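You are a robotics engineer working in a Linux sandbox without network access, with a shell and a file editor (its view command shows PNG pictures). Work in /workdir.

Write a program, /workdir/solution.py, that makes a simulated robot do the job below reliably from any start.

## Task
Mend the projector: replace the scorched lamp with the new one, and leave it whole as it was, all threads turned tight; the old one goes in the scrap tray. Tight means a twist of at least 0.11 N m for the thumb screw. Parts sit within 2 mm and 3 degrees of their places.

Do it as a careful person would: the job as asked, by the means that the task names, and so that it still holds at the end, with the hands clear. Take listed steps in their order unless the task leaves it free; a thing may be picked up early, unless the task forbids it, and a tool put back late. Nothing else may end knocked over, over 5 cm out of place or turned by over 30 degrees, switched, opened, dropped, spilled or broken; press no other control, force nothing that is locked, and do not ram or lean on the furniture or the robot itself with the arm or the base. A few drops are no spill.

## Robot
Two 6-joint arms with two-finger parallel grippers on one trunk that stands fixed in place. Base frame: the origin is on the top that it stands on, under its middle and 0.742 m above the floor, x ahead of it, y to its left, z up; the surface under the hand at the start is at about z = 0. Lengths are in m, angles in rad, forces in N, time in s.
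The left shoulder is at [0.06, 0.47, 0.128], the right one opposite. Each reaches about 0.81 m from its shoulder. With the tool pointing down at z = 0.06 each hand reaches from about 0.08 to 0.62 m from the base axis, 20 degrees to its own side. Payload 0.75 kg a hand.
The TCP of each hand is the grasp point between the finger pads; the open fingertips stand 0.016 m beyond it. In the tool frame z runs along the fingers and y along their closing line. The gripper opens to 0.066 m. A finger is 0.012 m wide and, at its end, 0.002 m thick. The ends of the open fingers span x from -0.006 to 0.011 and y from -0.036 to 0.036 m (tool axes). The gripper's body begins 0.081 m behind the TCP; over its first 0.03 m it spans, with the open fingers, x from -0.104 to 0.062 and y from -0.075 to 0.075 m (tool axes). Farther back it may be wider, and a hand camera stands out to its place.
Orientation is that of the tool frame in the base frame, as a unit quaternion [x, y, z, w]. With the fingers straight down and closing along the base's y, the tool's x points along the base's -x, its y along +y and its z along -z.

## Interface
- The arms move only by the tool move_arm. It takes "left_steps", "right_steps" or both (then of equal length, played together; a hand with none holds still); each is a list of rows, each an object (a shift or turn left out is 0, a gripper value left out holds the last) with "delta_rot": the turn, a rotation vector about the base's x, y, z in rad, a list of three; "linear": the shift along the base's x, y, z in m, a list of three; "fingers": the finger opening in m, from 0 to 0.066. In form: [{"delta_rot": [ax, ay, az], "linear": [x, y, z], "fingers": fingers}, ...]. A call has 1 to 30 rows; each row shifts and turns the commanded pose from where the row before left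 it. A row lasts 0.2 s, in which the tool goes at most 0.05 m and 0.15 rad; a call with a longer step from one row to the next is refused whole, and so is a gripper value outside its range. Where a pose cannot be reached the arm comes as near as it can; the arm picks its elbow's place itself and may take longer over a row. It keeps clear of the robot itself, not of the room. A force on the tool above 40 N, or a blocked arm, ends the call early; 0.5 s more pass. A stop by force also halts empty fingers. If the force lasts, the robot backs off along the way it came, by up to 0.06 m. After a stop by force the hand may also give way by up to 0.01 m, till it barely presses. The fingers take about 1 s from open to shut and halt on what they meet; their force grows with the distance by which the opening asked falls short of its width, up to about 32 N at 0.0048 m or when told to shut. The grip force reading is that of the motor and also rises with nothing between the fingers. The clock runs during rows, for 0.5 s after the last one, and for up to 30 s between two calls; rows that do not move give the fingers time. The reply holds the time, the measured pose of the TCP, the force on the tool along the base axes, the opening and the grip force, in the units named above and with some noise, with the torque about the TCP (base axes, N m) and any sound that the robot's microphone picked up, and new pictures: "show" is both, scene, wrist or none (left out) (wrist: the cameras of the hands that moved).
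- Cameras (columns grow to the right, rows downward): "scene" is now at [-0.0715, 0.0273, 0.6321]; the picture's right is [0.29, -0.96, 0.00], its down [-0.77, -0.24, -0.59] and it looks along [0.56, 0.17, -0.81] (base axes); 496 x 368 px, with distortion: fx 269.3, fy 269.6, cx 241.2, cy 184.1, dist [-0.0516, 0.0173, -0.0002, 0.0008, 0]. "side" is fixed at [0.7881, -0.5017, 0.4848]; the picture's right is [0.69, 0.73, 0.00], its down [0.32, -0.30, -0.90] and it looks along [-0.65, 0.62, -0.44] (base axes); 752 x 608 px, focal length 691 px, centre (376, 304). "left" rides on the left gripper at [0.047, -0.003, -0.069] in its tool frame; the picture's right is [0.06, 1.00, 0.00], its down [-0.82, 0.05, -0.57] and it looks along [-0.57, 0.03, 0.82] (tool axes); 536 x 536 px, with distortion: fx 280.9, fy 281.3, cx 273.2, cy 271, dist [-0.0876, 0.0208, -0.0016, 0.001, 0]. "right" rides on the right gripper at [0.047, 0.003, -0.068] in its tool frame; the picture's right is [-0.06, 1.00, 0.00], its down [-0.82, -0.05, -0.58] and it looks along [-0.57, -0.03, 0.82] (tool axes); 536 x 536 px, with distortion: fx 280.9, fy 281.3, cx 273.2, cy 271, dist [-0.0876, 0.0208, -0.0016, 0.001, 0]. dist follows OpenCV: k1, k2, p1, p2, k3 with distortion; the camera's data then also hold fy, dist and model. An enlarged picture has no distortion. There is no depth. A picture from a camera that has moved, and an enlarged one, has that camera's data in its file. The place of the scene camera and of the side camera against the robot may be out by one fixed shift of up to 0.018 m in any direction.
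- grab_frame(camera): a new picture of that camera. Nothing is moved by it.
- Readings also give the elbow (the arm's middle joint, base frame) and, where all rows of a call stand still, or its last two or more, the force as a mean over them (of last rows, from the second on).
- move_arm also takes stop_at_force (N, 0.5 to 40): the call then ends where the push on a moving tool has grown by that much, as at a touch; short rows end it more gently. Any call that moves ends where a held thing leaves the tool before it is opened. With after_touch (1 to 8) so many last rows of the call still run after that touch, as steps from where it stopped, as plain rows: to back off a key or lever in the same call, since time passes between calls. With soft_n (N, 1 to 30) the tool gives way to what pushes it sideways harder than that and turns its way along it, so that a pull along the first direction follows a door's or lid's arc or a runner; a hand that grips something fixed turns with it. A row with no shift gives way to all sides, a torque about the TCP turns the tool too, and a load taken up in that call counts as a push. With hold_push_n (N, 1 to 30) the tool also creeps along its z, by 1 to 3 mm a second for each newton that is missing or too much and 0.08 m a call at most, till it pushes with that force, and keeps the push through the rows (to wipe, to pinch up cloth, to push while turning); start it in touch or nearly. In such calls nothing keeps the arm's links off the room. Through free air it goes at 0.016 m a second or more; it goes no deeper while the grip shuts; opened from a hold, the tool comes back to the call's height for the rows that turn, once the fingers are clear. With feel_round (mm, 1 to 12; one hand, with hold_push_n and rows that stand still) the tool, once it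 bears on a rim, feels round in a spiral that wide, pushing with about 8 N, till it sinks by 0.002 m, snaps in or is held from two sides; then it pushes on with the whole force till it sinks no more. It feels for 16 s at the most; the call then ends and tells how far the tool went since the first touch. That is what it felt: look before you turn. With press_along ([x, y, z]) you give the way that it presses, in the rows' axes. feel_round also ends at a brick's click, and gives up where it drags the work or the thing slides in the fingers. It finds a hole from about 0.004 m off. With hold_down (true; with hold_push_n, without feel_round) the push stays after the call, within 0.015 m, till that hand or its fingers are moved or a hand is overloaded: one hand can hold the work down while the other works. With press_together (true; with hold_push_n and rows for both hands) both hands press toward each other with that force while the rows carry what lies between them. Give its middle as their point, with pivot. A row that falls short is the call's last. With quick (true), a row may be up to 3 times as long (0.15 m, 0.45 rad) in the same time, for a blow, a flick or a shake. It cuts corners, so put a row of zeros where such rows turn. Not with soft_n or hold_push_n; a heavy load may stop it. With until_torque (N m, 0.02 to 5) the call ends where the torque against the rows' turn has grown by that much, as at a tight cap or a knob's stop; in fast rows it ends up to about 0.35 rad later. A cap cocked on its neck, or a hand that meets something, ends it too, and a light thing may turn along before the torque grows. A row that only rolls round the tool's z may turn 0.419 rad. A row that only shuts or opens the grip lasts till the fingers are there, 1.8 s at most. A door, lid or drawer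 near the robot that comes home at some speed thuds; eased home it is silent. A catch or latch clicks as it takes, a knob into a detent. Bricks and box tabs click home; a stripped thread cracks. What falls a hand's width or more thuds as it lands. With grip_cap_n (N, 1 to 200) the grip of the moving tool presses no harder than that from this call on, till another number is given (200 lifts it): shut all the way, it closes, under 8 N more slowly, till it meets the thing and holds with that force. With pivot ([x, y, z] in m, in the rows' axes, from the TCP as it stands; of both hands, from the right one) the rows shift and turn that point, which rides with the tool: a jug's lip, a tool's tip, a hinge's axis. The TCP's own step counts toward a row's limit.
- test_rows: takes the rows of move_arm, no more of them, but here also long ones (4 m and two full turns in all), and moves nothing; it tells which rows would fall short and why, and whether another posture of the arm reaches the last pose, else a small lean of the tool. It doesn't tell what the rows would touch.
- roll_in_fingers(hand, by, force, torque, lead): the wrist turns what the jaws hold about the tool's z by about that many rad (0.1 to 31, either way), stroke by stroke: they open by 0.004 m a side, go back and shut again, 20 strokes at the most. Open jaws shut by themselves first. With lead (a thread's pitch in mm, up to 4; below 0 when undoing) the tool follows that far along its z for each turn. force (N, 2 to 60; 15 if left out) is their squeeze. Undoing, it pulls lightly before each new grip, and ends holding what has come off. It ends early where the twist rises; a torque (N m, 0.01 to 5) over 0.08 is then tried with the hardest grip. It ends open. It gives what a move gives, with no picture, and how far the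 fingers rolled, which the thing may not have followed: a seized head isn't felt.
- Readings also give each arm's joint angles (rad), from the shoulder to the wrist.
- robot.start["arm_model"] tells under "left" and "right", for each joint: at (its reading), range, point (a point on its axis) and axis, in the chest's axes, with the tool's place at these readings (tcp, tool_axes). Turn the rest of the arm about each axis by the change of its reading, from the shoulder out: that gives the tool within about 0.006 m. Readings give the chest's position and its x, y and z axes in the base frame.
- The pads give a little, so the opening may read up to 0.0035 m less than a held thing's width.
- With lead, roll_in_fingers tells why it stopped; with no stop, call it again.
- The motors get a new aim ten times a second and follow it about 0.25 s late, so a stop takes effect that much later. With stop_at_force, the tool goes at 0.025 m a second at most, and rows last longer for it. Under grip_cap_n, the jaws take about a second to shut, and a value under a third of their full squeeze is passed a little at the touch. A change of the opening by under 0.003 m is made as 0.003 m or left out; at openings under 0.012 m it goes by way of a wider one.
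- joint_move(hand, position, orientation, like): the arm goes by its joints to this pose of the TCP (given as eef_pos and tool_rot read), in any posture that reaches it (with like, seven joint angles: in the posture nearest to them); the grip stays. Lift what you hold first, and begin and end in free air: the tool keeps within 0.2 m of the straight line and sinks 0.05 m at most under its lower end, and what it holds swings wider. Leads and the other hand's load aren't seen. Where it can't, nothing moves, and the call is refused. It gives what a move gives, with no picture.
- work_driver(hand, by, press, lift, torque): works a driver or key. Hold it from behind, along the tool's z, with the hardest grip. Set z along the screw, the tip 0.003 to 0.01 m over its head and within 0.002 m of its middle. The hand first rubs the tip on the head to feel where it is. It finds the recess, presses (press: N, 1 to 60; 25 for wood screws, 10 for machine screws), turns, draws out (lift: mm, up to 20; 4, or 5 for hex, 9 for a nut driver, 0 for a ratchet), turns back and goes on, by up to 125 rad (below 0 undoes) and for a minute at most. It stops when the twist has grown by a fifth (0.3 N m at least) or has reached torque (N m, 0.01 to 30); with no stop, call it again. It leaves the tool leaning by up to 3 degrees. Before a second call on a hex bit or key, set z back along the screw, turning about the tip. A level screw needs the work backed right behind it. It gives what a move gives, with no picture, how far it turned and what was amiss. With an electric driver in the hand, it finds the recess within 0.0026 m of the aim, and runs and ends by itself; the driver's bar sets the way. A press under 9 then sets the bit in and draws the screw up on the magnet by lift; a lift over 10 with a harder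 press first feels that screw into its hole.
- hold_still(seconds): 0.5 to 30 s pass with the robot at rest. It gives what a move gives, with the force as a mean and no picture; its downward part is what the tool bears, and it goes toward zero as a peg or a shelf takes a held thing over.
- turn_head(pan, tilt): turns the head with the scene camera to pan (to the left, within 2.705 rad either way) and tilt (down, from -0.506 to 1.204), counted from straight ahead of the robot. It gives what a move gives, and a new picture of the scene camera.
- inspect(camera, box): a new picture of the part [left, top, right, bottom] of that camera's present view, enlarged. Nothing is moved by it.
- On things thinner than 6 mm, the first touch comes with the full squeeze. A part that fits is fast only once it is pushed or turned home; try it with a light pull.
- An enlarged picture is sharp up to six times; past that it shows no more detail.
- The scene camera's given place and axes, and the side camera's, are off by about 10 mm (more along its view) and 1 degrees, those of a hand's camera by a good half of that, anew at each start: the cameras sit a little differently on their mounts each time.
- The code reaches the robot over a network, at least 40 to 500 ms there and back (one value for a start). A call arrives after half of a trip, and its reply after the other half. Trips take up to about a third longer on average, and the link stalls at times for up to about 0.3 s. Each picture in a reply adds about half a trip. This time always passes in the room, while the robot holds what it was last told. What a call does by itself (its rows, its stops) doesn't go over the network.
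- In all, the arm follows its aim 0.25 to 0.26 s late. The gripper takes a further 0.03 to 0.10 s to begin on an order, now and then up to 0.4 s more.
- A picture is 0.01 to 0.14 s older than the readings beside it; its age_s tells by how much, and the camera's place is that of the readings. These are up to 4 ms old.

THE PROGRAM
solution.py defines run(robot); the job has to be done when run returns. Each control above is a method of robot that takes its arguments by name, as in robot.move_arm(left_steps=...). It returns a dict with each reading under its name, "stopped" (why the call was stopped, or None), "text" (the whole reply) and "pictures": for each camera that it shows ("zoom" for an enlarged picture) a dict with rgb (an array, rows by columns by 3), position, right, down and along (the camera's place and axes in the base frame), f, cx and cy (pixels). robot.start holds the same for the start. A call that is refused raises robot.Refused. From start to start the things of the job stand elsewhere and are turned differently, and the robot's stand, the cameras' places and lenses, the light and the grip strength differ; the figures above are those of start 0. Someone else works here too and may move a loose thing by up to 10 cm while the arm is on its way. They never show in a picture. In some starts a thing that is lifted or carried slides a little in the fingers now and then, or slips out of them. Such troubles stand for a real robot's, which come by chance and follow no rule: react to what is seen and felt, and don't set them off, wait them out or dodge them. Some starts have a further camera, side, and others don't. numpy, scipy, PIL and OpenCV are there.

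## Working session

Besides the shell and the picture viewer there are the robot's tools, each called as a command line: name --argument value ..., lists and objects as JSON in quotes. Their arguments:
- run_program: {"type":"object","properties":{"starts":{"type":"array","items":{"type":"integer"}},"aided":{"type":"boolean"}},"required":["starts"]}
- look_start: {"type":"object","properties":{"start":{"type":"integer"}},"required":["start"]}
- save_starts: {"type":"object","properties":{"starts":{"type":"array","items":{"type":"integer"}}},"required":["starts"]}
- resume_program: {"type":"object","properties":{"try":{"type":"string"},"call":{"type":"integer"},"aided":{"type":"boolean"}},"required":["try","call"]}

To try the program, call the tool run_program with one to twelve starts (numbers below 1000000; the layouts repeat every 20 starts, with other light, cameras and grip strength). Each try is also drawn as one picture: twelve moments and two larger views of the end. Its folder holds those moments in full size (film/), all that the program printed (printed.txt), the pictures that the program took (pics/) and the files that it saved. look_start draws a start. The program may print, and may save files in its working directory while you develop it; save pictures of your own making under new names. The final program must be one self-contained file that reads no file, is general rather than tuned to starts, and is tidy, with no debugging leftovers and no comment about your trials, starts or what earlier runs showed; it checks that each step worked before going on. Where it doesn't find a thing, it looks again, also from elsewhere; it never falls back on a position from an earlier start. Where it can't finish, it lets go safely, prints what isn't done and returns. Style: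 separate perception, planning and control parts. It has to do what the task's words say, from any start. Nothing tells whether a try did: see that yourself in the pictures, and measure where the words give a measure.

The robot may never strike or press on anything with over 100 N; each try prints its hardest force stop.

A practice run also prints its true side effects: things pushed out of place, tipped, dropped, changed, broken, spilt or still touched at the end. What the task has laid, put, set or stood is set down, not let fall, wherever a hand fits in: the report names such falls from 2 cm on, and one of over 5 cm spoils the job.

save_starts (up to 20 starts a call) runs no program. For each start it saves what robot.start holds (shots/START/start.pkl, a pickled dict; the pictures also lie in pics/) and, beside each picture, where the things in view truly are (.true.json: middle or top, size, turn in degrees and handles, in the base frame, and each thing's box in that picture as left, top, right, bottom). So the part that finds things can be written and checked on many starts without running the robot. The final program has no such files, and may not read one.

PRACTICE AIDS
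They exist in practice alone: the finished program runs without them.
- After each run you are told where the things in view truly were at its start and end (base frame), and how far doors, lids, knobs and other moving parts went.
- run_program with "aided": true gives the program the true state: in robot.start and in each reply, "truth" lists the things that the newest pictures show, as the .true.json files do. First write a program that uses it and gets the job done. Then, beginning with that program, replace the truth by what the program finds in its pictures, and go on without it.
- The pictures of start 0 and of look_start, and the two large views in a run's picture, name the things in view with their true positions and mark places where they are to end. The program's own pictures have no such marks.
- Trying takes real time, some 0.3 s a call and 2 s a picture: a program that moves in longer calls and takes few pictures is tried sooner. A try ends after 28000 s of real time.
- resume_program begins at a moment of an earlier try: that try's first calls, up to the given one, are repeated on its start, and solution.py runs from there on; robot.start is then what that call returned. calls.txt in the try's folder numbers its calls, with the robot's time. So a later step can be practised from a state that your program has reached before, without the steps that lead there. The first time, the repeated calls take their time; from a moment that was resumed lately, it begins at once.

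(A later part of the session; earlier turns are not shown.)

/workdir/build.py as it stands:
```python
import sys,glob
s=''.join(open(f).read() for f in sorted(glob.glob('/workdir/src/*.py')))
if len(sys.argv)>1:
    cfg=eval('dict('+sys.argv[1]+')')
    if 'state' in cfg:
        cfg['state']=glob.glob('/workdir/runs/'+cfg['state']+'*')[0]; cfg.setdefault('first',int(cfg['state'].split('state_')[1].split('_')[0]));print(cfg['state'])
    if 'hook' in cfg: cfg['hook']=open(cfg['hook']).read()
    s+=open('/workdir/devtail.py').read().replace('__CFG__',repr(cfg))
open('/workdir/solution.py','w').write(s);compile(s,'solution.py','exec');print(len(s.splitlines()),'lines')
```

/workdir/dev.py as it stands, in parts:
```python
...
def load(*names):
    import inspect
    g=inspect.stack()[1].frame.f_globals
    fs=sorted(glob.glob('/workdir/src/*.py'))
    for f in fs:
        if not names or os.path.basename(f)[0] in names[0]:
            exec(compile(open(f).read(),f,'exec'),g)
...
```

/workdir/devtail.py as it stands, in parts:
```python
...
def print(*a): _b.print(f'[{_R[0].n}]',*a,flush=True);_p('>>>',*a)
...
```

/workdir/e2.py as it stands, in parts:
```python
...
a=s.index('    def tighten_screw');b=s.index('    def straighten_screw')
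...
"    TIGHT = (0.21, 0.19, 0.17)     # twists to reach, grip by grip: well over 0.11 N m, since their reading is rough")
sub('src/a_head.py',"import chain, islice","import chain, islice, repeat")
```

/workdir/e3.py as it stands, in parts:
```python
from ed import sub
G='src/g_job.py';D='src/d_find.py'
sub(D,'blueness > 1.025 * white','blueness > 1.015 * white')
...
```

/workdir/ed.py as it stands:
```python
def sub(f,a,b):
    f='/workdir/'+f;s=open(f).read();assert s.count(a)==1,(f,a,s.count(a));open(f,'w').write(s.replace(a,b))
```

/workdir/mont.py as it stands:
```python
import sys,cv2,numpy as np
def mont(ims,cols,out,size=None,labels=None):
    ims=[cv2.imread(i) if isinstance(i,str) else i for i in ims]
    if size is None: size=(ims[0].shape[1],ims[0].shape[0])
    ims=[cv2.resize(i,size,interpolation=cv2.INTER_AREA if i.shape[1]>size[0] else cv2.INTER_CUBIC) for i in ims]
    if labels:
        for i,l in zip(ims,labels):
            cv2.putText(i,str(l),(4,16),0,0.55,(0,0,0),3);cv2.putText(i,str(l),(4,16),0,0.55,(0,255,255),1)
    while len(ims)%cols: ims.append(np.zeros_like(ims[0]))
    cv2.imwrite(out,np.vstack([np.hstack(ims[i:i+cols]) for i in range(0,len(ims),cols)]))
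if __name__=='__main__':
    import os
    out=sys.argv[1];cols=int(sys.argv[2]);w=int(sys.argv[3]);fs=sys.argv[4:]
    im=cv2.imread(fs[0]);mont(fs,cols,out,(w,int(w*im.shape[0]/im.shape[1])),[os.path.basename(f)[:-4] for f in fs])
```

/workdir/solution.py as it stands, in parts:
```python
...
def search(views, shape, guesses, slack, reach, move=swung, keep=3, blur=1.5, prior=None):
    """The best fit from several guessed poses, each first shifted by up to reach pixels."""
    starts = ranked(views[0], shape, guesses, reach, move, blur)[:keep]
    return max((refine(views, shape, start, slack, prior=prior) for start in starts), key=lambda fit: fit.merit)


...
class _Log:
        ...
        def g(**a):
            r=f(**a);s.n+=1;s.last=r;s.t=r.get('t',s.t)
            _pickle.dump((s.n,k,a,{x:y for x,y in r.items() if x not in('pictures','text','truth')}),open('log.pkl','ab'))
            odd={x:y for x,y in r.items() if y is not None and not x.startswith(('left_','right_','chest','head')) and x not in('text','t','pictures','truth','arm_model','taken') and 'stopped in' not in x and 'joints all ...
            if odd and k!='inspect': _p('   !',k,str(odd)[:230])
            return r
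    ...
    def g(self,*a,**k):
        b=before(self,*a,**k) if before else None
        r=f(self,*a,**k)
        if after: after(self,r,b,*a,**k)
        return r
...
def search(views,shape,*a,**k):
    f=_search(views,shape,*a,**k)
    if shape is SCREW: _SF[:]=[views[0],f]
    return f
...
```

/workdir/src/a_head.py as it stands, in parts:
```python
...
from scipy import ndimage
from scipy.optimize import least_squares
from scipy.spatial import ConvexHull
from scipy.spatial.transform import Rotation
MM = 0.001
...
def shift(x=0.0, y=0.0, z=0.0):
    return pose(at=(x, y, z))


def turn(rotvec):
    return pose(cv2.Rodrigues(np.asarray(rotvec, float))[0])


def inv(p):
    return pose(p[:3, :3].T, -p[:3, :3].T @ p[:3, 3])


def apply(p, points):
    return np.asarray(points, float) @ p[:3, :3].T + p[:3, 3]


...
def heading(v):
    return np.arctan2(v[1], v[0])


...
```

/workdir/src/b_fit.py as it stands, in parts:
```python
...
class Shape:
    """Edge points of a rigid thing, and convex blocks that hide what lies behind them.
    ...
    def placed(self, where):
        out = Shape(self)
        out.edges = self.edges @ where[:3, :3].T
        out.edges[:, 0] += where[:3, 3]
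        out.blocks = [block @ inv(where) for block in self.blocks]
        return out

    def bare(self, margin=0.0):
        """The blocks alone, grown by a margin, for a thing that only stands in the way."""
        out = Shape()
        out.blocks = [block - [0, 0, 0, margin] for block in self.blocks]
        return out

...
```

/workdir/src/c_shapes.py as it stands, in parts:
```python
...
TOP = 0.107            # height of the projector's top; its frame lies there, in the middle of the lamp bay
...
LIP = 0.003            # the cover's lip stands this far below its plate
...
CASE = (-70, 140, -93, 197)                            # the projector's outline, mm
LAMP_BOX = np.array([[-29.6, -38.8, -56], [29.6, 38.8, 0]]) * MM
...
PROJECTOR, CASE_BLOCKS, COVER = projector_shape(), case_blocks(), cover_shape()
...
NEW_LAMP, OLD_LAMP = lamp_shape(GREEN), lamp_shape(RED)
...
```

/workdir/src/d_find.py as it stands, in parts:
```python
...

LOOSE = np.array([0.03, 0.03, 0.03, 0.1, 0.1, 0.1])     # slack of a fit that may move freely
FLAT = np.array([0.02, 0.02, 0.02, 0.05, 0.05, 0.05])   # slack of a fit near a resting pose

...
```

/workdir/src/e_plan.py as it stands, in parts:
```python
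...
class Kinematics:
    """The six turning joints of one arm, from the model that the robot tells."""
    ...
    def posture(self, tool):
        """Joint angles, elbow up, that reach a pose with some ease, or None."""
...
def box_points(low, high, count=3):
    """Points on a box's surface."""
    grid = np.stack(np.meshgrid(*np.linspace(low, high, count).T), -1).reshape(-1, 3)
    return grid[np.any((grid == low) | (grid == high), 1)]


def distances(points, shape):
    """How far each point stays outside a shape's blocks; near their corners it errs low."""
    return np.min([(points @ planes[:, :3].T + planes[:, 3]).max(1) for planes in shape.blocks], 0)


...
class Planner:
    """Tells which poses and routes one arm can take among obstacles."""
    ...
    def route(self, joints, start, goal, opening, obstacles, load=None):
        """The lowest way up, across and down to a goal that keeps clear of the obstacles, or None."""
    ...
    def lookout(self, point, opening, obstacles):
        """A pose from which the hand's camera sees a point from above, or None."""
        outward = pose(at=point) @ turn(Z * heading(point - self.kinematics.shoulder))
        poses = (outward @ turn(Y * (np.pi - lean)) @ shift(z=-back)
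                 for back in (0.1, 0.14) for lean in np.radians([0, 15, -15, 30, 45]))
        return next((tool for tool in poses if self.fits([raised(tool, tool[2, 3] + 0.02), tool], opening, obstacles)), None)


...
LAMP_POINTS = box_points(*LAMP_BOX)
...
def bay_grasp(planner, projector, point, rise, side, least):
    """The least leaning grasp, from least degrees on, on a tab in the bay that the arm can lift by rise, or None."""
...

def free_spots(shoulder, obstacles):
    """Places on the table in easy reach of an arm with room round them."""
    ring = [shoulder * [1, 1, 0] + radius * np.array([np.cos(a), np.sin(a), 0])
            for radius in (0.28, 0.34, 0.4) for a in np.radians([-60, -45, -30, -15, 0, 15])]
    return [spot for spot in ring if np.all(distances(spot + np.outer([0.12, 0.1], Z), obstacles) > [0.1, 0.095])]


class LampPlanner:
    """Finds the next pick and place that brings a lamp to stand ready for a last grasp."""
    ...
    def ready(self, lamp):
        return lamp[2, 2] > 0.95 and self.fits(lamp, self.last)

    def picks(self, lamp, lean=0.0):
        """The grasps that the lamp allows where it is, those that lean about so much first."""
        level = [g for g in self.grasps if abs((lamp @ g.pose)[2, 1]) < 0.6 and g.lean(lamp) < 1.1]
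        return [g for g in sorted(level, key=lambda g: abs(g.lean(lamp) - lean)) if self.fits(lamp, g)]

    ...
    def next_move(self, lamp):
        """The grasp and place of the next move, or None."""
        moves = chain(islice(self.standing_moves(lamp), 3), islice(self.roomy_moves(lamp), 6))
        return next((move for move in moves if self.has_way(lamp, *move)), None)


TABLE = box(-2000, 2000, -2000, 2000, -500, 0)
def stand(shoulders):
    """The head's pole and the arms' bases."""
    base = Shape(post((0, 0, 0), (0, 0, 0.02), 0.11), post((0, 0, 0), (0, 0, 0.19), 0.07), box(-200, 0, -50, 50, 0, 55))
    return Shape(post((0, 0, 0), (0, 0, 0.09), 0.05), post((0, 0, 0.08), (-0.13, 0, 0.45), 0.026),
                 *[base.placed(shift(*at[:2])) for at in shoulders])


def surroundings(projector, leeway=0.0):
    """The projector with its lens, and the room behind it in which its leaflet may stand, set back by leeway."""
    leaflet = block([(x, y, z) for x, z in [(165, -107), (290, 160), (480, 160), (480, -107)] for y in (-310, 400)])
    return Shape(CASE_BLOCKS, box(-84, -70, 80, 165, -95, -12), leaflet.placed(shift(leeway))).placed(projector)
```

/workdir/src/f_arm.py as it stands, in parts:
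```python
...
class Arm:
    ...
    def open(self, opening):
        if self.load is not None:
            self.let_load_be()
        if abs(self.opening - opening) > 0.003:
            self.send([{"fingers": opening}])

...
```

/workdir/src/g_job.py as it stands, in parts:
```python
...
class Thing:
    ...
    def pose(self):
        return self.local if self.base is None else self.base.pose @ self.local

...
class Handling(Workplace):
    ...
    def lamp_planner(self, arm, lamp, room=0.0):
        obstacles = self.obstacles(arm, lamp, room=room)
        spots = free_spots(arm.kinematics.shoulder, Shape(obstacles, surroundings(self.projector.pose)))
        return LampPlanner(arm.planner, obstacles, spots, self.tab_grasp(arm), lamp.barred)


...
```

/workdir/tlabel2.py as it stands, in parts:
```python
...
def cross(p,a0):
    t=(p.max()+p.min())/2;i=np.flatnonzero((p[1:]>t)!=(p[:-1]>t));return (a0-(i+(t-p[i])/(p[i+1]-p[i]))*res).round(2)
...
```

View /workdir/v/a.png

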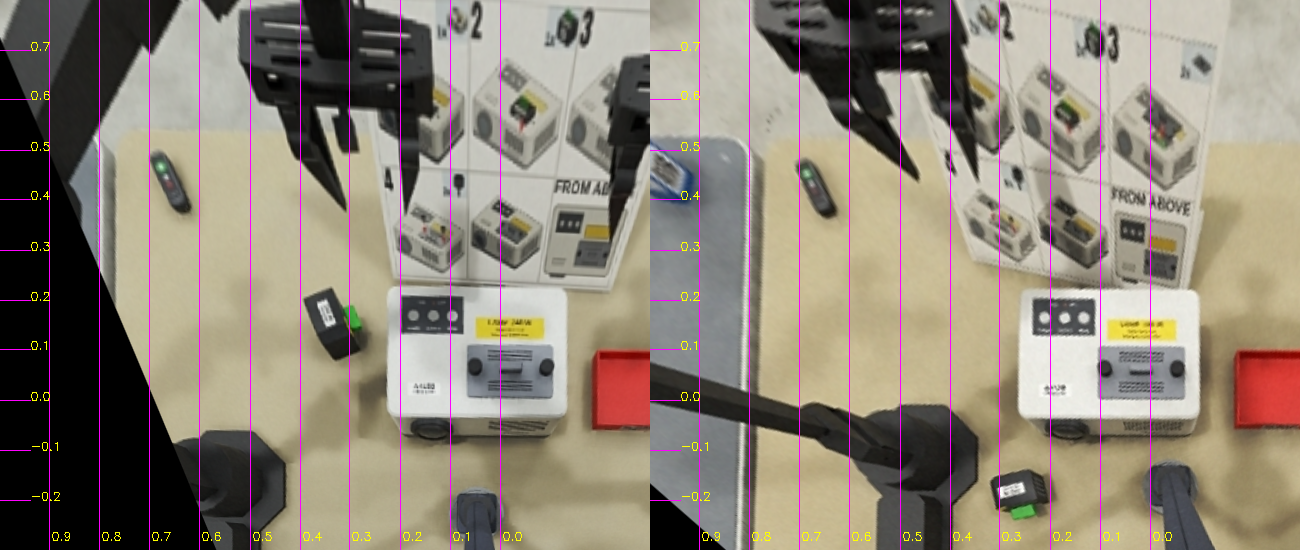

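```bash
cd /workdir && cp -r src old/src_077 && python3 - <<'E'
from ed import sub
sub('src/e_plan.py','''def free_spots(shoulder, obstacles):
    """Places on the table in easy reach of an arm with room round them."""
    ring = [shoulder * [1, 1, 0] + radius * np.array([np.cos(a), np.sin(a), 0])
            for radius in (0.28, 0.34, 0.4) for a in np.radians([-60, -45, -30, -15, 0, 15])]
    return [spot for spot in ring if np.all(distances(spot + np.outer([0.12, 0.1], Z), obstacles) > [0.1, 0.095])]
''','''def free_spots(shoulder, projector, obstacles):
    """Places on the table beside the projector, in easy reach of an arm and with room round them."""
    ring = [shoulder * [1, 1, 0] + radius * np.array([np.cos(a), np.sin(a), 0])
            for radius in (0.28, 0.34, 0.4) for a in np.radians(np.arange(-60, 46, 15))]
    obstacles = Shape(obstacles, surroundings(projector))
    return [spot for spot in ring if abs(apply(inv(projector), spot)[1]) < 0.64
            and np.all(distances(spot + np.outer([0.12, 0.1], Z), obstacles) > [0.1, 0.095])]
''')
sub('src/g_job.py','''free_spots(arm.kinematics.shoulder, Shape(obstacles, surroundings(self.projector.pose)))''','''free_spots(arm.kinematics.shoulder, self.projector.pose, obstacles)''')
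E
cat > tmc2.py <<'E'
from dev import *
import time,sys
load('abcde')
cv2.setNumThreads(1)
s=pickle.load(open('shots/0/start.pkl','rb'))
K={h:Kinematics(s['arm_model'][h],np.array(s['chest position'])) for h in('left','right')}
PL=Planner(K['left']);ST=stand([k.shoulder for k in K.values()])
def case(i):
    rng=np.random.default_rng(i);x=(.2,.25,.3)[i%3];y=(0,.05,.1,.15)[i//3%4];P=shift(x-.029,y-.052,TOP)
    while True:
        h=rng.uniform(0,6.28);a=np.radians(rng.uniform(60,145));at=np.array([x,y,.03])+rng.uniform(.22,.36)*np.array([np.cos(a),np.sin(a),0])
        u=np.array([np.cos(h),np.sin(h),0]);W=pose(np.c_[Z,np.cross(u,Z),u],at+u*.0175)
        if distances(apply(W,np.r_[box_points(*LAMP_BOX,5),[[0,0,.021]]])+.002*Z,Shape(CASE_BLOCKS.placed(P),ST)).min()>.02: return P,W,at
def one(i):
    P,W,at=case(i);last=bay_grasp(PL,P,(0,0,.013),.075,1,16);t0=time.process_time();used=[];h=round(np.degrees(heading(W[:3,2])))
    info=lambda:(P[:2,3].round(2).tolist(),at[:2].round(2).tolist(),h,used,round(time.process_time()-t0,1))
    for k in range(4):
        lo=PL.lookout(np.r_[W[:2,3],.076],.066,Shape(TABLE,ST,surroundings(P)))
        if lo is None: return i,'nolook',info()
        for room,lee in [(0.028, 0.0), (0.014, 0.0), (0.0, 0.0), (0.014, 0.025), (0.014, 0.05), (0.014, 0.1), (-0.012, 0.0)]:
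            O=Shape(TABLE,ST.bare(room),surroundings(P,lee))
            lp=LampPlanner(PL,O,free_spots(K['left'].shoulder,P,O),last,[])
            if lp.ready(W):
                O=Shape(TABLE,ST,surroundings(P),COVER.bare().placed(P@shift(CASE[0] * MM, CASE[3] * MM, LIP) @ turn(-Z * np.pi / 4) @ shift(0.037)))
                r=PL.route(K['left'].posture(W@last.pose),W@last.pose,P@shift(z=.072)@last.pose,.012,O,apply(inv(last.pose),LAMP_POINTS))
                return i,('ok' if all(u==(.028,0) for u in used) else 'tight') if r else 'noway',info()
            m=lp.next_move(W)
            if m is not None: break
        else: return i,'fail',info(),len(lp.picks(W))
        used.append((room,lee));g,W2=m
        if not PL.route(K['left'].posture(lo),lo,W@g.pose@shift(z=-.045),g.opening,Shape(TABLE,ST,surroundings(P,lee),NEW_LAMP.bare().placed(W))): return i,'noapproach',info()
        W=W2
    return i,'loop',info()
if __name__=='__main__':
    from multiprocessing import Pool
    import collections
    R=Pool(2).map(one,range(int(sys.argv[1]),int(sys.argv[2])),1)
    print(collections.Counter(r[1] for r in R))
    for r in R:
        if r[1]!='ok': print(r)
E
time timeout 560 python3 tmc2.py 0 480
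```

```text
Counter({'ok': 408, 'tight': 71, 'fail': 1})
(6, 'tight', ([0.17, 0.05], [0.2, 0.37], -166, [(0.014, 0.0), (0.028, 0.0), (0.028, 0.0)], 2.8))
(25, 'tight', ([0.22, -0.05], [0.38, 0.22], 58, [(0.014, 0.1)], 2.2))
(30, 'tight', ([0.17, 0.05], [0.17, 0.33], 85, [(0.014, 0.0), (0.028, 0.0)], 2.3))
(31, 'tight', ([0.22, 0.05], [0.38, 0.39], -35, [(0.014, 0.025), (0.028, 0.0)], 2.1))
(36, 'tight', ([0.17, -0.05], [0.18, 0.34], 65, [(0.014, 0.0), (0.028, 0.0)], 2.1))
(42, 'tight', ([0.17, 0.05], [0.33, 0.43], -109, [(0.014, 0.025)], 2.2))
(43, 'tight', ([0.22, 0.05], [0.16, 0.34], -58, [(0.0, 0.0), (0.028, 0.0)], 2.1))
(45, 'tight', ([0.17, 0.1], [0.3, 0.35], -133, [(0.014, 0.025), (0.028, 0.0), (0.028, 0.0)], 2.8))
(54, 'tight', ([0.17, 0.05], [0.31, 0.36], -152, [(0.014, 0.025), (0.028, 0.0)], 3.2))
(55, 'tight', ([0.22, 0.05], [0.08, 0.28], -61, [(0.014, 0.0), (0.028, 0.0)], 2.2))
(56, 'tight', ([0.27, 0.05], [0.47, 0.41], -99, [(0.014, 0.1)], 1.7))
(70, 'tight', ([0.22, 0.1], [0.41, 0.44], 75, [(0.014, 0.1)], 2.2))
(72, 'tight', ([0.17, -0.05], [0.32, 0.22], -59, [(0.014, 0.025), (0.028, 0.0), (0.028, 0.0)], 2.7))
(79, 'tight', ([0.22, 0.05], [0.39, 0.42], -29, [(0.014, 0.05), (0.028, 0.0)], 1.9))
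(83, 'tight', ([0.27, 0.1], [0.44, 0.43], 114, [(0.014, 0.025)], 1.5))
(92, 'tight', ([0.27, 0.05], [0.41, 0.35], -144, [(0.014, 0.025), (0.028, 0.0)], 1.6))
(104, 'tight', ([0.27, 0.05], [0.18, 0.32], -58, [(0.014, 0.0), (0.028, 0.0)], 1.6))
(112, 'tight', ([0.22, -0.0], [0.03, 0.3], 42, [(0.014, 0.0), (0.028, 0.0)], 2.6))
(118, 'tight', ([0.22, 0.1], [0.19, 0.37], 78, [(-0.012, 0.0)], 2.8))
(123, 'tight', ([0.17, -0.0], [0.31, 0.28], -114, [(0.014, 0.05), (0.028, 0.0)], 2.3))
(131, 'tight', ([0.27, 0.1], [0.44, 0.48], 54, [(0.014, 0.05), (0.028, 0.0), (0.028, 0.0)], 2.7))
(154, 'tight', ([0.22, 0.1], [0.08, 0.31], 72, [(0.0, 0.0), (0.028, 0.0)], 3.3))
(159, 'tight', ([0.17, -0.0], [0.11, 0.31], -69, [(0.0, 0.0), (0.028, 0.0)], 2.9))
(163, 'tight', ([0.22, 0.05], [0.39, 0.37], -70, [(0.014, 0.025), (0.028, 0.0)], 3.8))
(168, 'tight', ([0.17, -0.05], [0.35, 0.3], 97, [(0.014, 0.05)], 2.0))
(171, 'tight', ([0.17, -0.0], [0.03, 0.29], 37, [(0.014, 0.0), (0.028, 0.0)], 3.5))
(174, 'tight', ([0.17, 0.05], [0.3, 0.38], 148, [(0.014, 0.0), (0.028, 0.0)], 2.1))
(177, 'tight', ([0.17, 0.1], [0.33, 0.4], -130, [(0.014, 0.05), (0.028, 0.0), (0.028, 0.0)], 3.0))
(186, 'tight', ([0.17, 0.05], [0.15, 0.33], 101, [(0.0, 0.0), (0.028, 0.0)], 2.3))
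(195, 'tight', ([0.17, -0.0], [0.33, 0.35], 12, [(0.014, 0.025), (0.028, 0.0)], 2.0))
(198, 'tight', ([0.17, 0.05], [0.05, 0.28], -73, [(0.014, 0.0), (0.028, 0.0)], 2.9))
(201, 'tight', ([0.17, 0.1], [0.36, 0.44], 56, [(0.014, 0.05), (0.028, 0.0)], 3.0))
(209, 'tight', ([0.27, -0.0], [0.19, 0.35], 103, [(0.014, 0.0), (0.028, 0.0), (0.028, 0.0)], 1.9))
(210, 'tight', ([0.17, 0.05], [0.34, 0.36], -138, [(0.014, 0.05), (0.028, 0.0), (0.028, 0.0)], 3.8))
(215, 'tight', ([0.27, 0.1], [0.46, 0.47], -32, [(0.014, 0.05), (0.028, 0.0), (0.028, 0.0)], 1.9))
(223, 'tight', ([0.22, 0.05], [0.42, 0.41], -80, [(0.014, 0.05), (0.028, 0.0), (0.028, 0.0)], 3.8))
(237, 'tight', ([0.17, 0.1], [0.3, 0.38], 172, [(0.0, 0.0), (0.028, 0.0), (0.028, 0.0)], 3.9))
(240, 'tight', ([0.17, -0.05], [0.32, 0.22], -123, [(0.014, 0.1), (0.028, 0.0)], 1.7))
(248, 'tight', ([0.27, 0.05], [0.21, 0.37], -50, [(0.0, 0.0), (0.028, 0.0)], 1.6))
(250, 'tight', ([0.22, 0.1], [0.41, 0.45], 82, [(0.014, 0.1)], 2.3))
(251, 'tight', ([0.27, 0.1], [0.21, 0.39], 134, [(0.014, 0.0), (0.028, 0.0)], 1.6))
(258, 'tight', ([0.17, 0.05], [0.18, 0.34], -12, [(0.0, 0.0), (0.028, 0.0)], 2.2))
(261, 'tight', ([0.17, 0.1], [0.33, 0.39], -108, [(0.014, 0.1), (0.028, 0.0), (0.028, 0.0)], 2.7))
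(265, 'tight', ([0.22, -0.05], [0.38, 0.31], 114, [(0.014, 0.025)], 1.6))
(284, 'tight', ([0.27, 0.05], [0.45, 0.37], -133, [(0.014, 0.05), (0.028, 0.0)], 1.7))
(287, 'tight', ([0.27, 0.1], [0.42, 0.37], 38, [(0.014, 0.025), (0.028, 0.0), (0.028, 0.0)], 2.8))
(295, 'tight', ([0.22, 0.05], [0.4, 0.42], 51, [(0.014, 0.05), (0.028, 0.0)], 3.9))
(309, 'tight', ([0.17, 0.1], [0.35, 0.47], 84, [(0.014, 0.05)], 2.4))
(316, 'tight', ([0.22, -0.0], [0.4, 0.37], -1, [(0.014, 0.05), (0.028, 0.0), (0.028, 0.0)], 2.7))
(320, 'tight', ([0.27, 0.05], [0.18, 0.32], -67, [(0.014, 0.0), (0.028, 0.0)], 1.9))
(323, 'tight', ([0.27, 0.1], [0.41, 0.45], -93, [(0.014, 0.025), (0.028, 0.0)], 1.5))
(336, 'tight', ([0.17, -0.05], [0.21, 0.35], -20, [(0.014, 0.0), (0.028, 0.0)], 2.1))
(353, 'tight', ([0.27, -0.0], [0.44, 0.34], -76, [(0.014, 0.025), (0.028, 0.0)], 1.8))
(364, 'tight', ([0.22, -0.0], [0.34, 0.35], 64, [(0.014, 0.025)], 2.4))
(365, 'tight', ([0.27, -0.0], [0.12, 0.3], -87, [(0.0, 0.0), (0.028, 0.0)], 1.7))
(369, 'tight', ([0.17, 0.1], [0.31, 0.4], 42, [(0.014, 0.025), (0.028, 0.0)], 2.1))
(376, 'tight', ([0.22, -0.0], [0.36, 0.33], 71, [(0.014, 0.05)], 2.4))
(380, 'tight', ([0.27, 0.05], [0.45, 0.38], 78, [(0.014, 0.1)], 2.4))
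(393, 'tight', ([0.17, 0.1], [0.23, 0.48], 137, [(0.014, 0.0), (0.028, 0.0)], 1.8))
(406, 'tight', ([0.22, 0.1], [0.39, 0.48], 26, [(0.014, 0.05), (0.028, 0.0)], 2.1))
(418, 'tight', ([0.22, 0.1], [0.05, 0.3], 115, [(0.014, 0.0), (0.028, 0.0), (0.028, 0.0)], 3.0))
(423, 'tight', ([0.17, -0.0], [0.15, 0.32], -170, [(0.014, 0.0), (0.028, 0.0)], 2.4))
(428, 'tight', ([0.27, 0.05], [0.41, 0.39], -41, [(0.014, 0.025), (0.028, 0.0), (0.028, 0.0)], 2.0))
(439, 'fail', ([0.22, 0.05], [0.16, 0.31], 102, [], 0.2), 0)
(441, 'tight', ([0.17, 0.1], [0.33, 0.38], -114, [(0.014, 0.1), (0.028, 0.0), (0.028, 0.0)], 2.9))
(442, 'tight', ([0.22, 0.1], [0.38, 0.48], 58, [(0.014, 0.025), (0.028, 0.0)], 2.5))
(452, 'tight', ([0.27, 0.05], [0.45, 0.39], -15, [(0.014, 0.05), (0.028, 0.0), (0.028, 0.0)], 3.0))
(453, 'tight', ([0.17, 0.1], [0.32, 0.39], -51, [(0.014, 0.025), (0.028, 0.0), (0.028, 0.0)], 3.7))
(455, 'tight', ([0.27, 0.1], [0.12, 0.28], 147, [(-0.012, 0.0), (0.028, 0.0), (0.028, 0.0)], 3.0))
(464, 'tight', ([0.27, 0.05], [0.24, 0.45], -161, [(0.014, 0.0), (0.028, 0.0), (0.028, 0.0)], 1.8))
(469, 'tight', ([0.22, -0.05], [0.05, 0.15], -178, [(0.014, 0.0)], 2.5))
(479, 'tight', ([0.27, 0.1], [0.22, 0.39], 93, [(0.014, 0.0), (0.028, 0.0)], 1.4))
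real	8m51.814s
user	17m30.842s
sys	0m0.241s
```

```bash
cd /workdir && diff -r old/src_077 src; python3 build.py && python3 - <<'E'
import ast,re
s=open('solution.py').read();t=ast.parse(s);L=s.split('\n');print(len(L),max(map(len,L)))
names=[n.name for n in ast.walk(t) if isinstance(n,(ast.FunctionDef,ast.ClassDef))]+[x.id for n in t.body if isinstance(n,ast.Assign) for tg in n.targets for x in ast.walk(tg) if isinstance(x,ast.Name)]+[a.asname or a.name for n in t.body if isinstance(n,(ast.Import,ast.ImportFrom)) for a in n.names]
print('unused:',[n for n in names if len(re.findall(r'\b'+n+r'\b',s))<2])
print([l for l in L if re.search(r'pickle|imwrite|imread|open\(["\']|truth|DEV|debug',l)])
E
```

```text
diff -r old/src_077/e_plan.py src/e_plan.py
265,266c265,266
< def free_spots(shoulder, obstacles):
<     """Places on the table in easy reach of an arm with room round them."""
---
> def free_spots(shoulder, projector, obstacles):
>     """Places on the table beside the projector, in easy reach of an arm and with room round them."""
268,269c268,271
<             for radius in (0.28, 0.34, 0.4) for a in np.radians([-60, -45, -30, -15, 0, 15])]
<     return [spot for spot in ring if np.all(distances(spot + np.outer([0.12, 0.1], Z), obstacles) > [0.1, 0.095])]
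---
>             for radius in (0.28, 0.34, 0.4) for a in np.radians(np.arange(-60, 46, 15))]
>     obstacles = Shape(obstacles, surroundings(projector))
>     return [spot for spot in ring if abs(apply(inv(projector), spot)[1]) < 0.64
>             and np.all(distances(spot + np.outer([0.12, 0.1], Z), obstacles) > [0.1, 0.095])]
diff -r old/src_077/g_job.py src/g_job.py
311c311
<         spots = free_spots(arm.kinematics.shoulder, Shape(obstacles, surroundings(self.projector.pose)))
---
>         spots = free_spots(arm.kinematics.shoulder, self.projector.pose, obstacles)
2044 lines
2045 127
unused: ['LOOSE', 'least_squares']
[]
```

```bash
cd /workdir && python3 - <<'E'
from ed import sub
sub('src/a_head.py','from scipy.optimize import least_squares\n','')
sub('src/d_find.py','LOOSE = np.array([0.03, 0.03, 0.03, 0.1, 0.1, 0.1])     # slack of a fit that may move freely\n','')
E
python3 build.py && python3 -c "import solution" && cp solution.py old/solution_078.py && grep -n "#" solution.py | grep -v -- "-----" | cut -c1-150
```

```text
2042 lines
15:# Geometry: a pose is a 4 x 4 matrix
79:# Perception: fitting the edges of a known shape to pictures
82:# Channels of a picture. STARK is the brightness, damped so that only strong edges count.
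289:        thinned = index * 0.618 % 1 < 1.3 * broadside      # foreshortened edges would count for too much
409:# Perception: the shapes of the fingers and of the job's things
412:TOP = 0.107            # height of the projector's top; its frame lies there, in the middle of the lamp bay
414:LAMP_HOME = -0.025     # a seated lamp's top against the projector's top
415:LIP = 0.003            # the cover's lip stands this far below its plate
416:SCREW_Y = 0.056        # the screws sit this far to either side of the bay's middle
417:SCREW_HOME = 0.021     # height of a screw's top over the cover's underside when it sits right down
418:SCREW_HANG = 0.010     # how far its tip then stands out below the cover
419:SCREW_HEAD = 0.0215    # its head's width
420:SCREW_NECK = 0.023     # a screw's frame lies on its axis, this far below its top
421:CASE = (-70, 140, -93, 197)                            # the projector's outline, mm
521:# Perception: finding things whose place is not known yet
524:FLAT = np.array([0.02, 0.02, 0.02, 0.05, 0.05, 0.05])   # slack of a fit near a resting pose
726:# Planning: reach, clearance and routes of one arm
733:        self.offsets = np.zeros(6)       # true joint angles less read ones
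923:# Planning: grasps, and how to get a lamp upright
929:    PAD = np.array([0.0025, 0, 0.008])     # the middle of the pads' ends, in the tool frame
1067:# Control: the arms and the head
1077:    STICKING = np.array([2.5, 11, 7, 3, 4, 4]) * 1e-3         # how far each joint trails its command
1078:    STIFFNESS = np.array([150, 345, 365, 60, 120, 10.0])      # N m per rad
1079:    CONTACT = 12.0                                            # N; more than friction makes the force read
1080:    ROUGH, FINE = (2 * MM, 3 * MM, 0.03), (1 * MM, 1.6 * MM, 0.016)     # misses sideways, in height, in turn
1090:        self.aimed = levelled(self.read, self.read[2, 3])     # the commanded pose; the hands start pointing down
1091:        self.sag = self.lead                                  # the part of the lead that only bears the arm's weight
1093:        self.doubt = np.linalg.inv(np.eye(6) / 0.05 ** 2 + reach.T @ reach / 0.007 ** 2)     # covariance of the offsets
1108:        self.bearing = reply[name + "_wrist_force"][2]        # how hard the hand presses down, give or take friction
1333:        self.error = np.eye(4)        # takes the camera's reported pose to its true one
1351:# The workplace: where things are, kept up to date by looking
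1361:        self.set_down = False                     # whether a hand has laid it where it is
1362:        self.barred = []                          # grasps that the hand did not get to where it lies now
1363:        self.seen_by = self.seen_from = None      # the arm whose camera saw it last, and that arm's joints then
1364:        self.from_afar = None                     # its pose as the head saw it last
1395:        self.leeway = 0.0         # how far a hand may enter the leaflet's room, to fetch a lamp that lies in it
1498:                return False      # a glimpse is too little to believe that it has turned
1577:# Control: picking things up and setting them down
1663:# The job
1670:    # Room round the robot's stand and leeway toward the leaflet with which a lamp is fetched, the safest first.
1672:    TIGHT = (0.21, 0.19, 0.17)     # twists to reach, grip by grip: well over 0.11 N m, since their reading is rough
1698:    # The screws
1743:                arm.push(-2 * Z)      # keeps the screw on its thread as it comes free
1797:    # The cover
1884:    # The lamps
1963:        mouth = shift(0, arm.side * 0.001, height)     # a leaning hand swings the foot away as it goes down
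1975:        self.visit(arm, self.projector)       # each arm has errors of its own, so it goes by its own look
1994:    # Mishaps
```

run_program --starts '[201,202,203,204,205,206,207,208,209,210,211,212]'

```text
start 201: the program ran to its end; ended at 945 s after 539 calls; force stops 0; side effects: none; picture: runs/078_start201/film.png
truly, at the start (base frame, m): lamp cover middle [0.171, -0.002, 0.115], turned -90.0 degrees; new lamp middle [0.2, 0.376, 0.03], turned -75.0 degrees; thumb screw middle [0.171, 0.054, 0.113], turned -90.0 degrees; thumb screw middle [0.171, -0.058, 0.113], turned -90.0 degrees; scrap tray top [0.19, -0.26, 0.004], turned -90.0 degrees; white projector middle [0.201, 0.05, 0.054], turned -90.0 degrees; leaflet middle [0.512, 0.131, 0.133], turned -94.0 degrees; scrap tray middle [0.19, -0.26, 0.014], turned -90.0 degrees
truly, at the end (base frame, m): lamp cover middle [0.17, -0.003, 0.115], turned -90.0 degrees; new lamp middle [0.171, -0.003, 0.065], turned -90.0 degrees; thumb screw middle [0.171, 0.053, 0.113], turned -23.0 degrees; thumb screw middle [0.171, -0.059, 0.113], turned -45.0 degrees; scorched lamp middle [0.193, -0.259, 0.043], turned -91.0 degrees; scrap tray top [0.19, -0.26, 0.004], turned -90.0 degrees; coiled network cable middle [0.56, -0.47, 0.01], turned -50.0 degrees; scrap tray middle [0.19, -0.26, 0.014], turned -90.0 degrees; slide clicker middle [0.58, 0.63, 0.009], turned -65.0 degrees; leaflet middle [0.512, 0.131, 0.133], turned -94.0 degrees
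The projector is mended.

start 202: the program ran to its end; ended at 866 s after 530 calls; force stops 0; side effects: none; picture: runs/078_start202/film.png
truly, at the start (base frame, m): lamp cover middle [0.221, 0.048, 0.115], turned -90.0 degrees; new lamp middle [0.289, 0.446, 0.03], turned 122.0 degrees; thumb screw middle [0.221, 0.104, 0.113], turned -90.0 degrees; thumb screw middle [0.221, -0.008, 0.113], turned -90.0 degrees; scrap tray top [0.24, -0.21, 0.004], turned -90.0 degrees; white projector middle [0.251, 0.1, 0.054], turned -90.0 degrees; scrap tray middle [0.24, -0.21, 0.014], turned -90.0 degrees; leaflet middle [0.558, 0.119, 0.133], turned -79.0 degrees
truly, at the end (base frame, m): lamp cover middle [0.22, 0.048, 0.115], turned -90.0 degrees; new lamp middle [0.221, 0.048, 0.065], turned -90.0 degrees; thumb screw middle [0.221, 0.104, 0.113], turned -48.0 degrees; thumb screw middle [0.221, -0.008, 0.113], turned -13.0 degrees; scorched lamp middle [0.242, -0.208, 0.043], turned -90.0 degrees; scrap tray top [0.24, -0.21, 0.004], turned -90.0 degrees; scrap tray middle [0.24, -0.21, 0.014], turned -90.0 degrees; coiled network cable middle [0.61, -0.42, 0.01], turned -50.0 degrees; white projector middle [0.251, 0.1, 0.054], turned -90.0 degrees; slide clicker middle [0.63, 0.68, 0.009], turned -65.0 degrees; leaflet middle [0.558, 0.119, 0.133], turned -79.0 degrees
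The projector is mended.

start 203: the program ran to its end; ended at 813 s after 484 calls; force stops 0; side effects: none; picture: runs/078_start203/film.png
truly, at the start (base frame, m): lamp cover middle [0.221, -0.002, 0.115], turned -90.0 degrees; new lamp middle [0.271, 0.329, 0.03], turned 171.0 degrees; thumb screw middle [0.221, 0.054, 0.113], turned -90.0 degrees; thumb screw middle [0.221, -0.058, 0.113], turned -90.0 degrees; scrap tray top [0.24, -0.26, 0.004], turned -90.0 degrees; white projector middle [0.251, 0.05, 0.054], turned -90.0 degrees; leaflet middle [0.513, 0.073, 0.133], turned -93.0 degrees; scrap tray middle [0.24, -0.26, 0.014], turned -90.0 degrees
truly, at the end (base frame, m): lamp cover middle [0.222, -0.001, 0.115], turned -90.0 degrees; new lamp middle [0.221, -0.002, 0.065], turned -90.0 degrees; thumb screw middle [0.221, 0.054, 0.112], turned -25.0 degrees; thumb screw middle [0.221, -0.058, 0.113], turned -14.0 degrees; scorched lamp middle [0.243, -0.259, 0.043], turned -91.0 degrees; scrap tray top [0.24, -0.26, 0.004], turned -90.0 degrees; scrap tray middle [0.24, -0.26, 0.014], turned -90.0 degrees; coiled network cable middle [0.61, -0.47, 0.01], turned -50.0 degrees; slide clicker middle [0.63, 0.63, 0.009], turned -65.0 degrees
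The projector is mended.

start 204: the program ran to its end; ended at 861 s after 570 calls; force stops 0; side effects: none; picture: runs/078_start204/film.png
truly, at the start (base frame, m): lamp cover middle [0.271, -0.052, 0.115], turned -90.0 degrees; new lamp middle [0.211, 0.266, 0.03], turned 37.0 degrees; thumb screw middle [0.271, 0.004, 0.113], turned -90.0 degrees; thumb screw middle [0.271, -0.108, 0.113], turned -90.0 degrees; scrap tray top [0.29, -0.31, 0.004], turned -90.0 degrees; white projector middle [0.3, 0.0, 0.054], turned -90.0 degrees; leaflet middle [0.551, 0.055, 0.133], turned -96.0 degrees; scrap tray middle [0.29, -0.31, 0.014], turned -90.0 degrees
truly, at the end (base frame, m): lamp cover middle [0.27, -0.053, 0.115], turned -90.0 degrees; new lamp middle [0.271, -0.052, 0.065], turned -90.0 degrees; thumb screw middle [0.271, 0.004, 0.113], turned -55.0 degrees; thumb screw middle [0.271, -0.108, 0.113], turned -12.0 degrees; scorched lamp middle [0.291, -0.312, 0.043], turned -90.0 degrees; scrap tray top [0.29, -0.31, 0.004], turned -90.0 degrees; scrap tray middle [0.29, -0.31, 0.014], turned -90.0 degrees; coiled network cable middle [0.66, -0.52, 0.01], turned -50.0 degrees; slide clicker middle [0.68, 0.58, 0.009], turned -65.0 degrees
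The projector is mended.

start 205: the program ran to its end; ended at 843 s after 535 calls; force stops 0; side effects: none; picture: runs/078_start205/film.png
truly, at the start (base frame, m): lamp cover middle [0.221, -0.052, 0.115], turned -90.0 degrees; new lamp middle [0.351, 0.255, 0.03], turned 22.0 degrees; thumb screw middle [0.221, 0.004, 0.113], turned -90.0 degrees; thumb screw middle [0.221, -0.108, 0.113], turned -90.0 degrees; scrap tray top [0.24, -0.31, 0.004], turned -90.0 degrees; white projector middle [0.25, 0.0, 0.054], turned -90.0 degrees; scrap tray middle [0.24, -0.31, 0.014], turned -90.0 degrees; leaflet middle [0.543, -0.054, 0.133], turned -93.0 degrees
truly, at the end (base frame, m): lamp cover middle [0.22, -0.053, 0.115], turned -90.0 degrees; new lamp middle [0.22, -0.053, 0.065], turned -90.0 degrees; thumb screw middle [0.22, 0.003, 0.113], turned -20.0 degrees; thumb screw middle [0.22, -0.109, 0.113], turned -15.0 degrees; scorched lamp middle [0.243, -0.311, 0.043], turned -91.0 degrees; scrap tray top [0.24, -0.31, 0.004], turned -90.0 degrees; scrap tray middle [0.24, -0.31, 0.014], turned -90.0 degrees; coiled network cable middle [0.61, -0.52, 0.01], turned -50.0 degrees; slide clicker middle [0.63, 0.58, 0.009], turned -65.0 degrees
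The projector is mended.

start 206: the program ran to its end; ended at 968 s after 543 calls; force stops 0; side effects: none; picture: runs/078_start206/film.png
truly, at the start (base frame, m): lamp cover middle [0.221, -0.002, 0.115], turned -90.0 degrees; new lamp middle [0.338, 0.341, 0.03], turned -2.0 degrees; thumb screw middle [0.221, 0.054, 0.113], turned -90.0 degrees; thumb screw middle [0.221, -0.058, 0.113], turned -90.0 degrees; scrap tray top [0.24, -0.26, 0.004], turned -90.0 degrees; white projector middle [0.251, 0.05, 0.054], turned -90.0 degrees; leaflet middle [0.545, 0.046, 0.133], turned -74.0 degrees; scrap tray middle [0.24, -0.26, 0.014], turned -90.0 degrees
truly, at the end (base frame, m): lamp cover middle [0.22, -0.003, 0.115], turned -90.0 degrees; new lamp middle [0.221, -0.003, 0.065], turned -90.0 degrees; thumb screw middle [0.221, 0.053, 0.113], turned -20.0 degrees; thumb screw middle [0.221, -0.059, 0.113], turned -36.0 degrees; scorched lamp middle [0.241, -0.26, 0.043], turned -90.0 degrees; scrap tray top [0.24, -0.26, 0.004], turned -90.0 degrees; scrap tray middle [0.24, -0.26, 0.014], turned -90.0 degrees; coiled network cable middle [0.61, -0.47, 0.01], turned -50.0 degrees; slide clicker middle [0.63, 0.63, 0.009], turned -65.0 degrees
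The projector is mended.

start 207: the program ran to its end; ended at 1105 s after 528 calls; force stops 0; side effects: none; picture: runs/078_start207/film.png
truly, at the start (base frame, m): lamp cover middle [0.271, 0.048, 0.115], turned -90.0 degrees; new lamp middle [0.325, 0.35, 0.03], turned -116.0 degrees; thumb screw middle [0.271, 0.104, 0.113], turned -90.0 degrees; thumb screw middle [0.271, -0.008, 0.113], turned -90.0 degrees; scrap tray top [0.29, -0.21, 0.004], turned -90.0 degrees; white projector middle [0.301, 0.1, 0.054], turned -90.0 degrees; leaflet middle [0.583, -0.039, 0.133], turned -81.0 degrees; scrap tray middle [0.29, -0.21, 0.014], turned -90.0 degrees
truly, at the end (base frame, m): lamp cover middle [0.269, 0.042, 0.115], turned -90.0 degrees; new lamp middle [0.269, 0.043, 0.065], turned -90.0 degrees; thumb screw middle [0.269, 0.099, 0.113], turned -57.0 degrees; thumb screw middle [0.269, -0.013, 0.113], turned -17.0 degrees; scorched lamp middle [0.292, -0.213, 0.043], turned -91.0 degrees; scrap tray top [0.29, -0.21, 0.004], turned -90.0 degrees; scrap tray middle [0.29, -0.21, 0.014], turned -90.0 degrees; coiled network cable middle [0.66, -0.42, 0.01], turned -50.0 degrees; white projector middle [0.298, 0.095, 0.054], turned -90.0 degrees
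The projector is mended.

start 208: the program ran to its end; ended at 880 s after 541 calls; force stops 0; side effects: none; picture: runs/078_start208/film.png
truly, at the start (base frame, m): lamp cover middle [0.271, 0.098, 0.115], turned -90.0 degrees; new lamp middle [0.231, 0.494, 0.03], turned 162.0 degrees; thumb screw middle [0.271, 0.154, 0.113], turned -90.0 degrees; thumb screw middle [0.271, 0.042, 0.113], turned -90.0 degrees; scrap tray top [0.29, -0.16, 0.004], turned -90.0 degrees; white projector middle [0.3, 0.15, 0.054], turned -90.0 degrees; leaflet middle [0.588, 0.161, 0.133], turned -71.0 degrees; scrap tray middle [0.29, -0.16, 0.014], turned -90.0 degrees
truly, at the end (base frame, m): lamp cover middle [0.269, 0.092, 0.115], turned -89.0 degrees; new lamp middle [0.269, 0.092, 0.065], turned -90.0 degrees; thumb screw middle [0.269, 0.148, 0.113], turned -59.0 degrees; thumb screw middle [0.269, 0.036, 0.113], turned -59.0 degrees; scorched lamp middle [0.291, -0.159, 0.043], turned -90.0 degrees; scrap tray top [0.29, -0.16, 0.004], turned -90.0 degrees; white projector middle [0.298, 0.144, 0.054], turned -90.0 degrees; scrap tray middle [0.29, -0.16, 0.014], turned -90.0 degrees; coiled network cable middle [0.66, -0.37, 0.01], turned -50.0 degrees; leaflet middle [0.588, 0.161, 0.133], turned -71.0 degrees
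The projector is mended.

start 209: the program ran to its end; ended at 810 s after 504 calls; force stops 0; side effects: none; picture: runs/078_start209/film.png
truly, at the start (base frame, m): lamp cover middle [0.271, -0.002, 0.115], turned -90.0 degrees; new lamp middle [0.366, 0.276, 0.03], turned -154.0 degrees; thumb screw middle [0.271, 0.054, 0.113], turned -90.0 degrees; thumb screw middle [0.271, -0.058, 0.113], turned -90.0 degrees; scrap tray top [0.29, -0.26, 0.004], turned -90.0 degrees; white projector middle [0.301, 0.05, 0.054], turned -90.0 degrees; scrap tray middle [0.29, -0.26, 0.014], turned -90.0 degrees; leaflet middle [0.599, 0.037, 0.133], turned -101.0 degrees
truly, at the end (base frame, m): lamp cover middle [0.271, -0.002, 0.115], turned -89.0 degrees; new lamp middle [0.271, -0.002, 0.065], turned -90.0 degrees; thumb screw middle [0.271, 0.054, 0.113], turned -34.0 degrees; thumb screw middle [0.271, -0.058, 0.113], turned -9.0 degrees; scorched lamp middle [0.293, -0.26, 0.043], turned -90.0 degrees; scrap tray top [0.29, -0.26, 0.004], turned -90.0 degrees; scrap tray middle [0.29, -0.26, 0.014], turned -90.0 degrees; coiled network cable middle [0.66, -0.47, 0.01], turned -50.0 degrees
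The projector is mended.

start 210: the program ran to its end; ended at 846 s after 533 calls; force stops 0; side effects: none; picture: runs/078_start210/film.png
truly, at the start (base frame, m): lamp cover middle [0.271, -0.052, 0.115], turned -90.0 degrees; new lamp middle [0.158, 0.276, 0.03], turned -52.0 degrees; thumb screw middle [0.271, 0.004, 0.113], turned -90.0 degrees; thumb screw middle [0.271, -0.108, 0.113], turned -90.0 degrees; scrap tray top [0.29, -0.31, 0.004], turned -90.0 degrees; white projector middle [0.3, 0.0, 0.054], turned -90.0 degrees; scrap tray middle [0.29, -0.31, 0.014], turned -90.0 degrees; leaflet middle [0.611, 0.11, 0.133], turned -86.0 degrees
truly, at the end (base frame, m): lamp cover middle [0.27, -0.054, 0.115], turned -89.0 degrees; new lamp middle [0.27, -0.054, 0.065], turned -90.0 degrees; thumb screw middle [0.27, 0.002, 0.113], turned -52.0 degrees; thumb screw middle [0.27, -0.11, 0.113], turned -22.0 degrees; scorched lamp middle [0.294, -0.31, 0.043], turned -89.0 degrees; scrap tray top [0.29, -0.31, 0.004], turned -90.0 degrees; scrap tray middle [0.29, -0.31, 0.014], turned -90.0 degrees; coiled network cable middle [0.66, -0.52, 0.01], turned -50.0 degrees; slide clicker middle [0.68, 0.58, 0.009], turned -65.0 degrees
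The projector is mended.

start 211: the program ran to its end; ended at 891 s after 554 calls; force stops 0; side effects: none; picture: runs/078_start211/film.png
truly, at the start (base frame, m): lamp cover middle [0.221, -0.002, 0.115], turned -90.0 degrees; new lamp middle [0.167, 0.278, 0.03], turned 90.0 degrees; thumb screw middle [0.221, 0.054, 0.113], turned -90.0 degrees; thumb screw middle [0.221, -0.058, 0.113], turned -90.0 degrees; scrap tray top [0.24, -0.26, 0.004], turned -90.0 degrees; white projector middle [0.25, 0.05, 0.054], turned -90.0 degrees; scrap tray middle [0.24, -0.26, 0.014], turned -90.0 degrees; leaflet middle [0.585, 0.054, 0.133], turned -75.0 degrees
truly, at the end (base frame, m): lamp cover middle [0.22, -0.002, 0.115], turned -90.0 degrees; new lamp middle [0.221, -0.002, 0.065], turned -90.0 degrees; thumb screw middle [0.221, 0.054, 0.113], turned -17.0 degrees; thumb screw middle [0.221, -0.058, 0.113], turned -59.0 degrees; scorched lamp middle [0.243, -0.262, 0.043], turned -90.0 degrees; scrap tray top [0.24, -0.26, 0.004], turned -90.0 degrees; scrap tray middle [0.24, -0.26, 0.014], turned -90.0 degrees; coiled network cable middle [0.61, -0.47, 0.01], turned -50.0 degrees; slide clicker middle [0.63, 0.63, 0.009], turned -65.0 degrees
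The projector is mended.

start 212: the program ran to its end; ended at 979 s after 554 calls; force stops 0; side effects: none; picture: runs/078_start212/film.png
truly, at the start (base frame, m): lamp cover middle [0.271, 0.048, 0.115], turned -90.0 degrees; new lamp middle [0.22, 0.362, 0.03], turned 70.0 degrees; thumb screw middle [0.271, 0.104, 0.113], turned -90.0 degrees; thumb screw middle [0.271, -0.008, 0.113], turned -90.0 degrees; scrap tray top [0.29, -0.21, 0.004], turned -90.0 degrees; white projector middle [0.3, 0.1, 0.054], turned -90.0 degrees; scrap tray middle [0.29, -0.21, 0.014], turned -90.0 degrees; leaflet middle [0.654, 0.058, 0.133], turned -85.0 degrees
truly, at the end (base frame, m): lamp cover middle [0.27, 0.046, 0.115], turned -91.0 degrees; new lamp middle [0.27, 0.046, 0.065], turned -90.0 degrees; thumb screw middle [0.27, 0.102, 0.113], turned -48.0 degrees; thumb screw middle [0.27, -0.01, 0.113], turned -17.0 degrees; scorched lamp middle [0.291, -0.211, 0.043], turned -90.0 degrees; scrap tray top [0.29, -0.21, 0.004], turned -90.0 degrees; scrap tray middle [0.29, -0.21, 0.014], turned -90.0 degrees; coiled network cable middle [0.66, -0.42, 0.01], turned -50.0 degrees; white projector middle [0.299, 0.098, 0.054], turned -90.0 degrees
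stand the new lamp up: the new lamp slipped from the fingers
put the new lamp in: the new lamp slipped from the fingers
The projector is mended.
```

```bash
cd /workdir && cmp solution.py runs/078_start212/solution.py && echo same && ls runs/078_start212/film | tr '\n' ' ' && python3 - <<'E'
import glob
from mont import mont
fs=[];ls=[]
for k in range(201,213):
    c=sorted(f for f in glob.glob(f'runs/078_start{k}/film/*') if f.endswith(('.png','.jpg')))
    fs.append(c[min(11,len(c)-1)]);ls.append(k)
mont(fs,4,'v/a.png',(400,297),ls)
E
```

```text
same
00_0s.png 01_29s.png 02_63s.png 03_116s.png 04_167s.png 05_233s.png 06_327s.png 07_452s.png 08_582s.png 09_721s.png 10_844s.png 11_979s.png 
```

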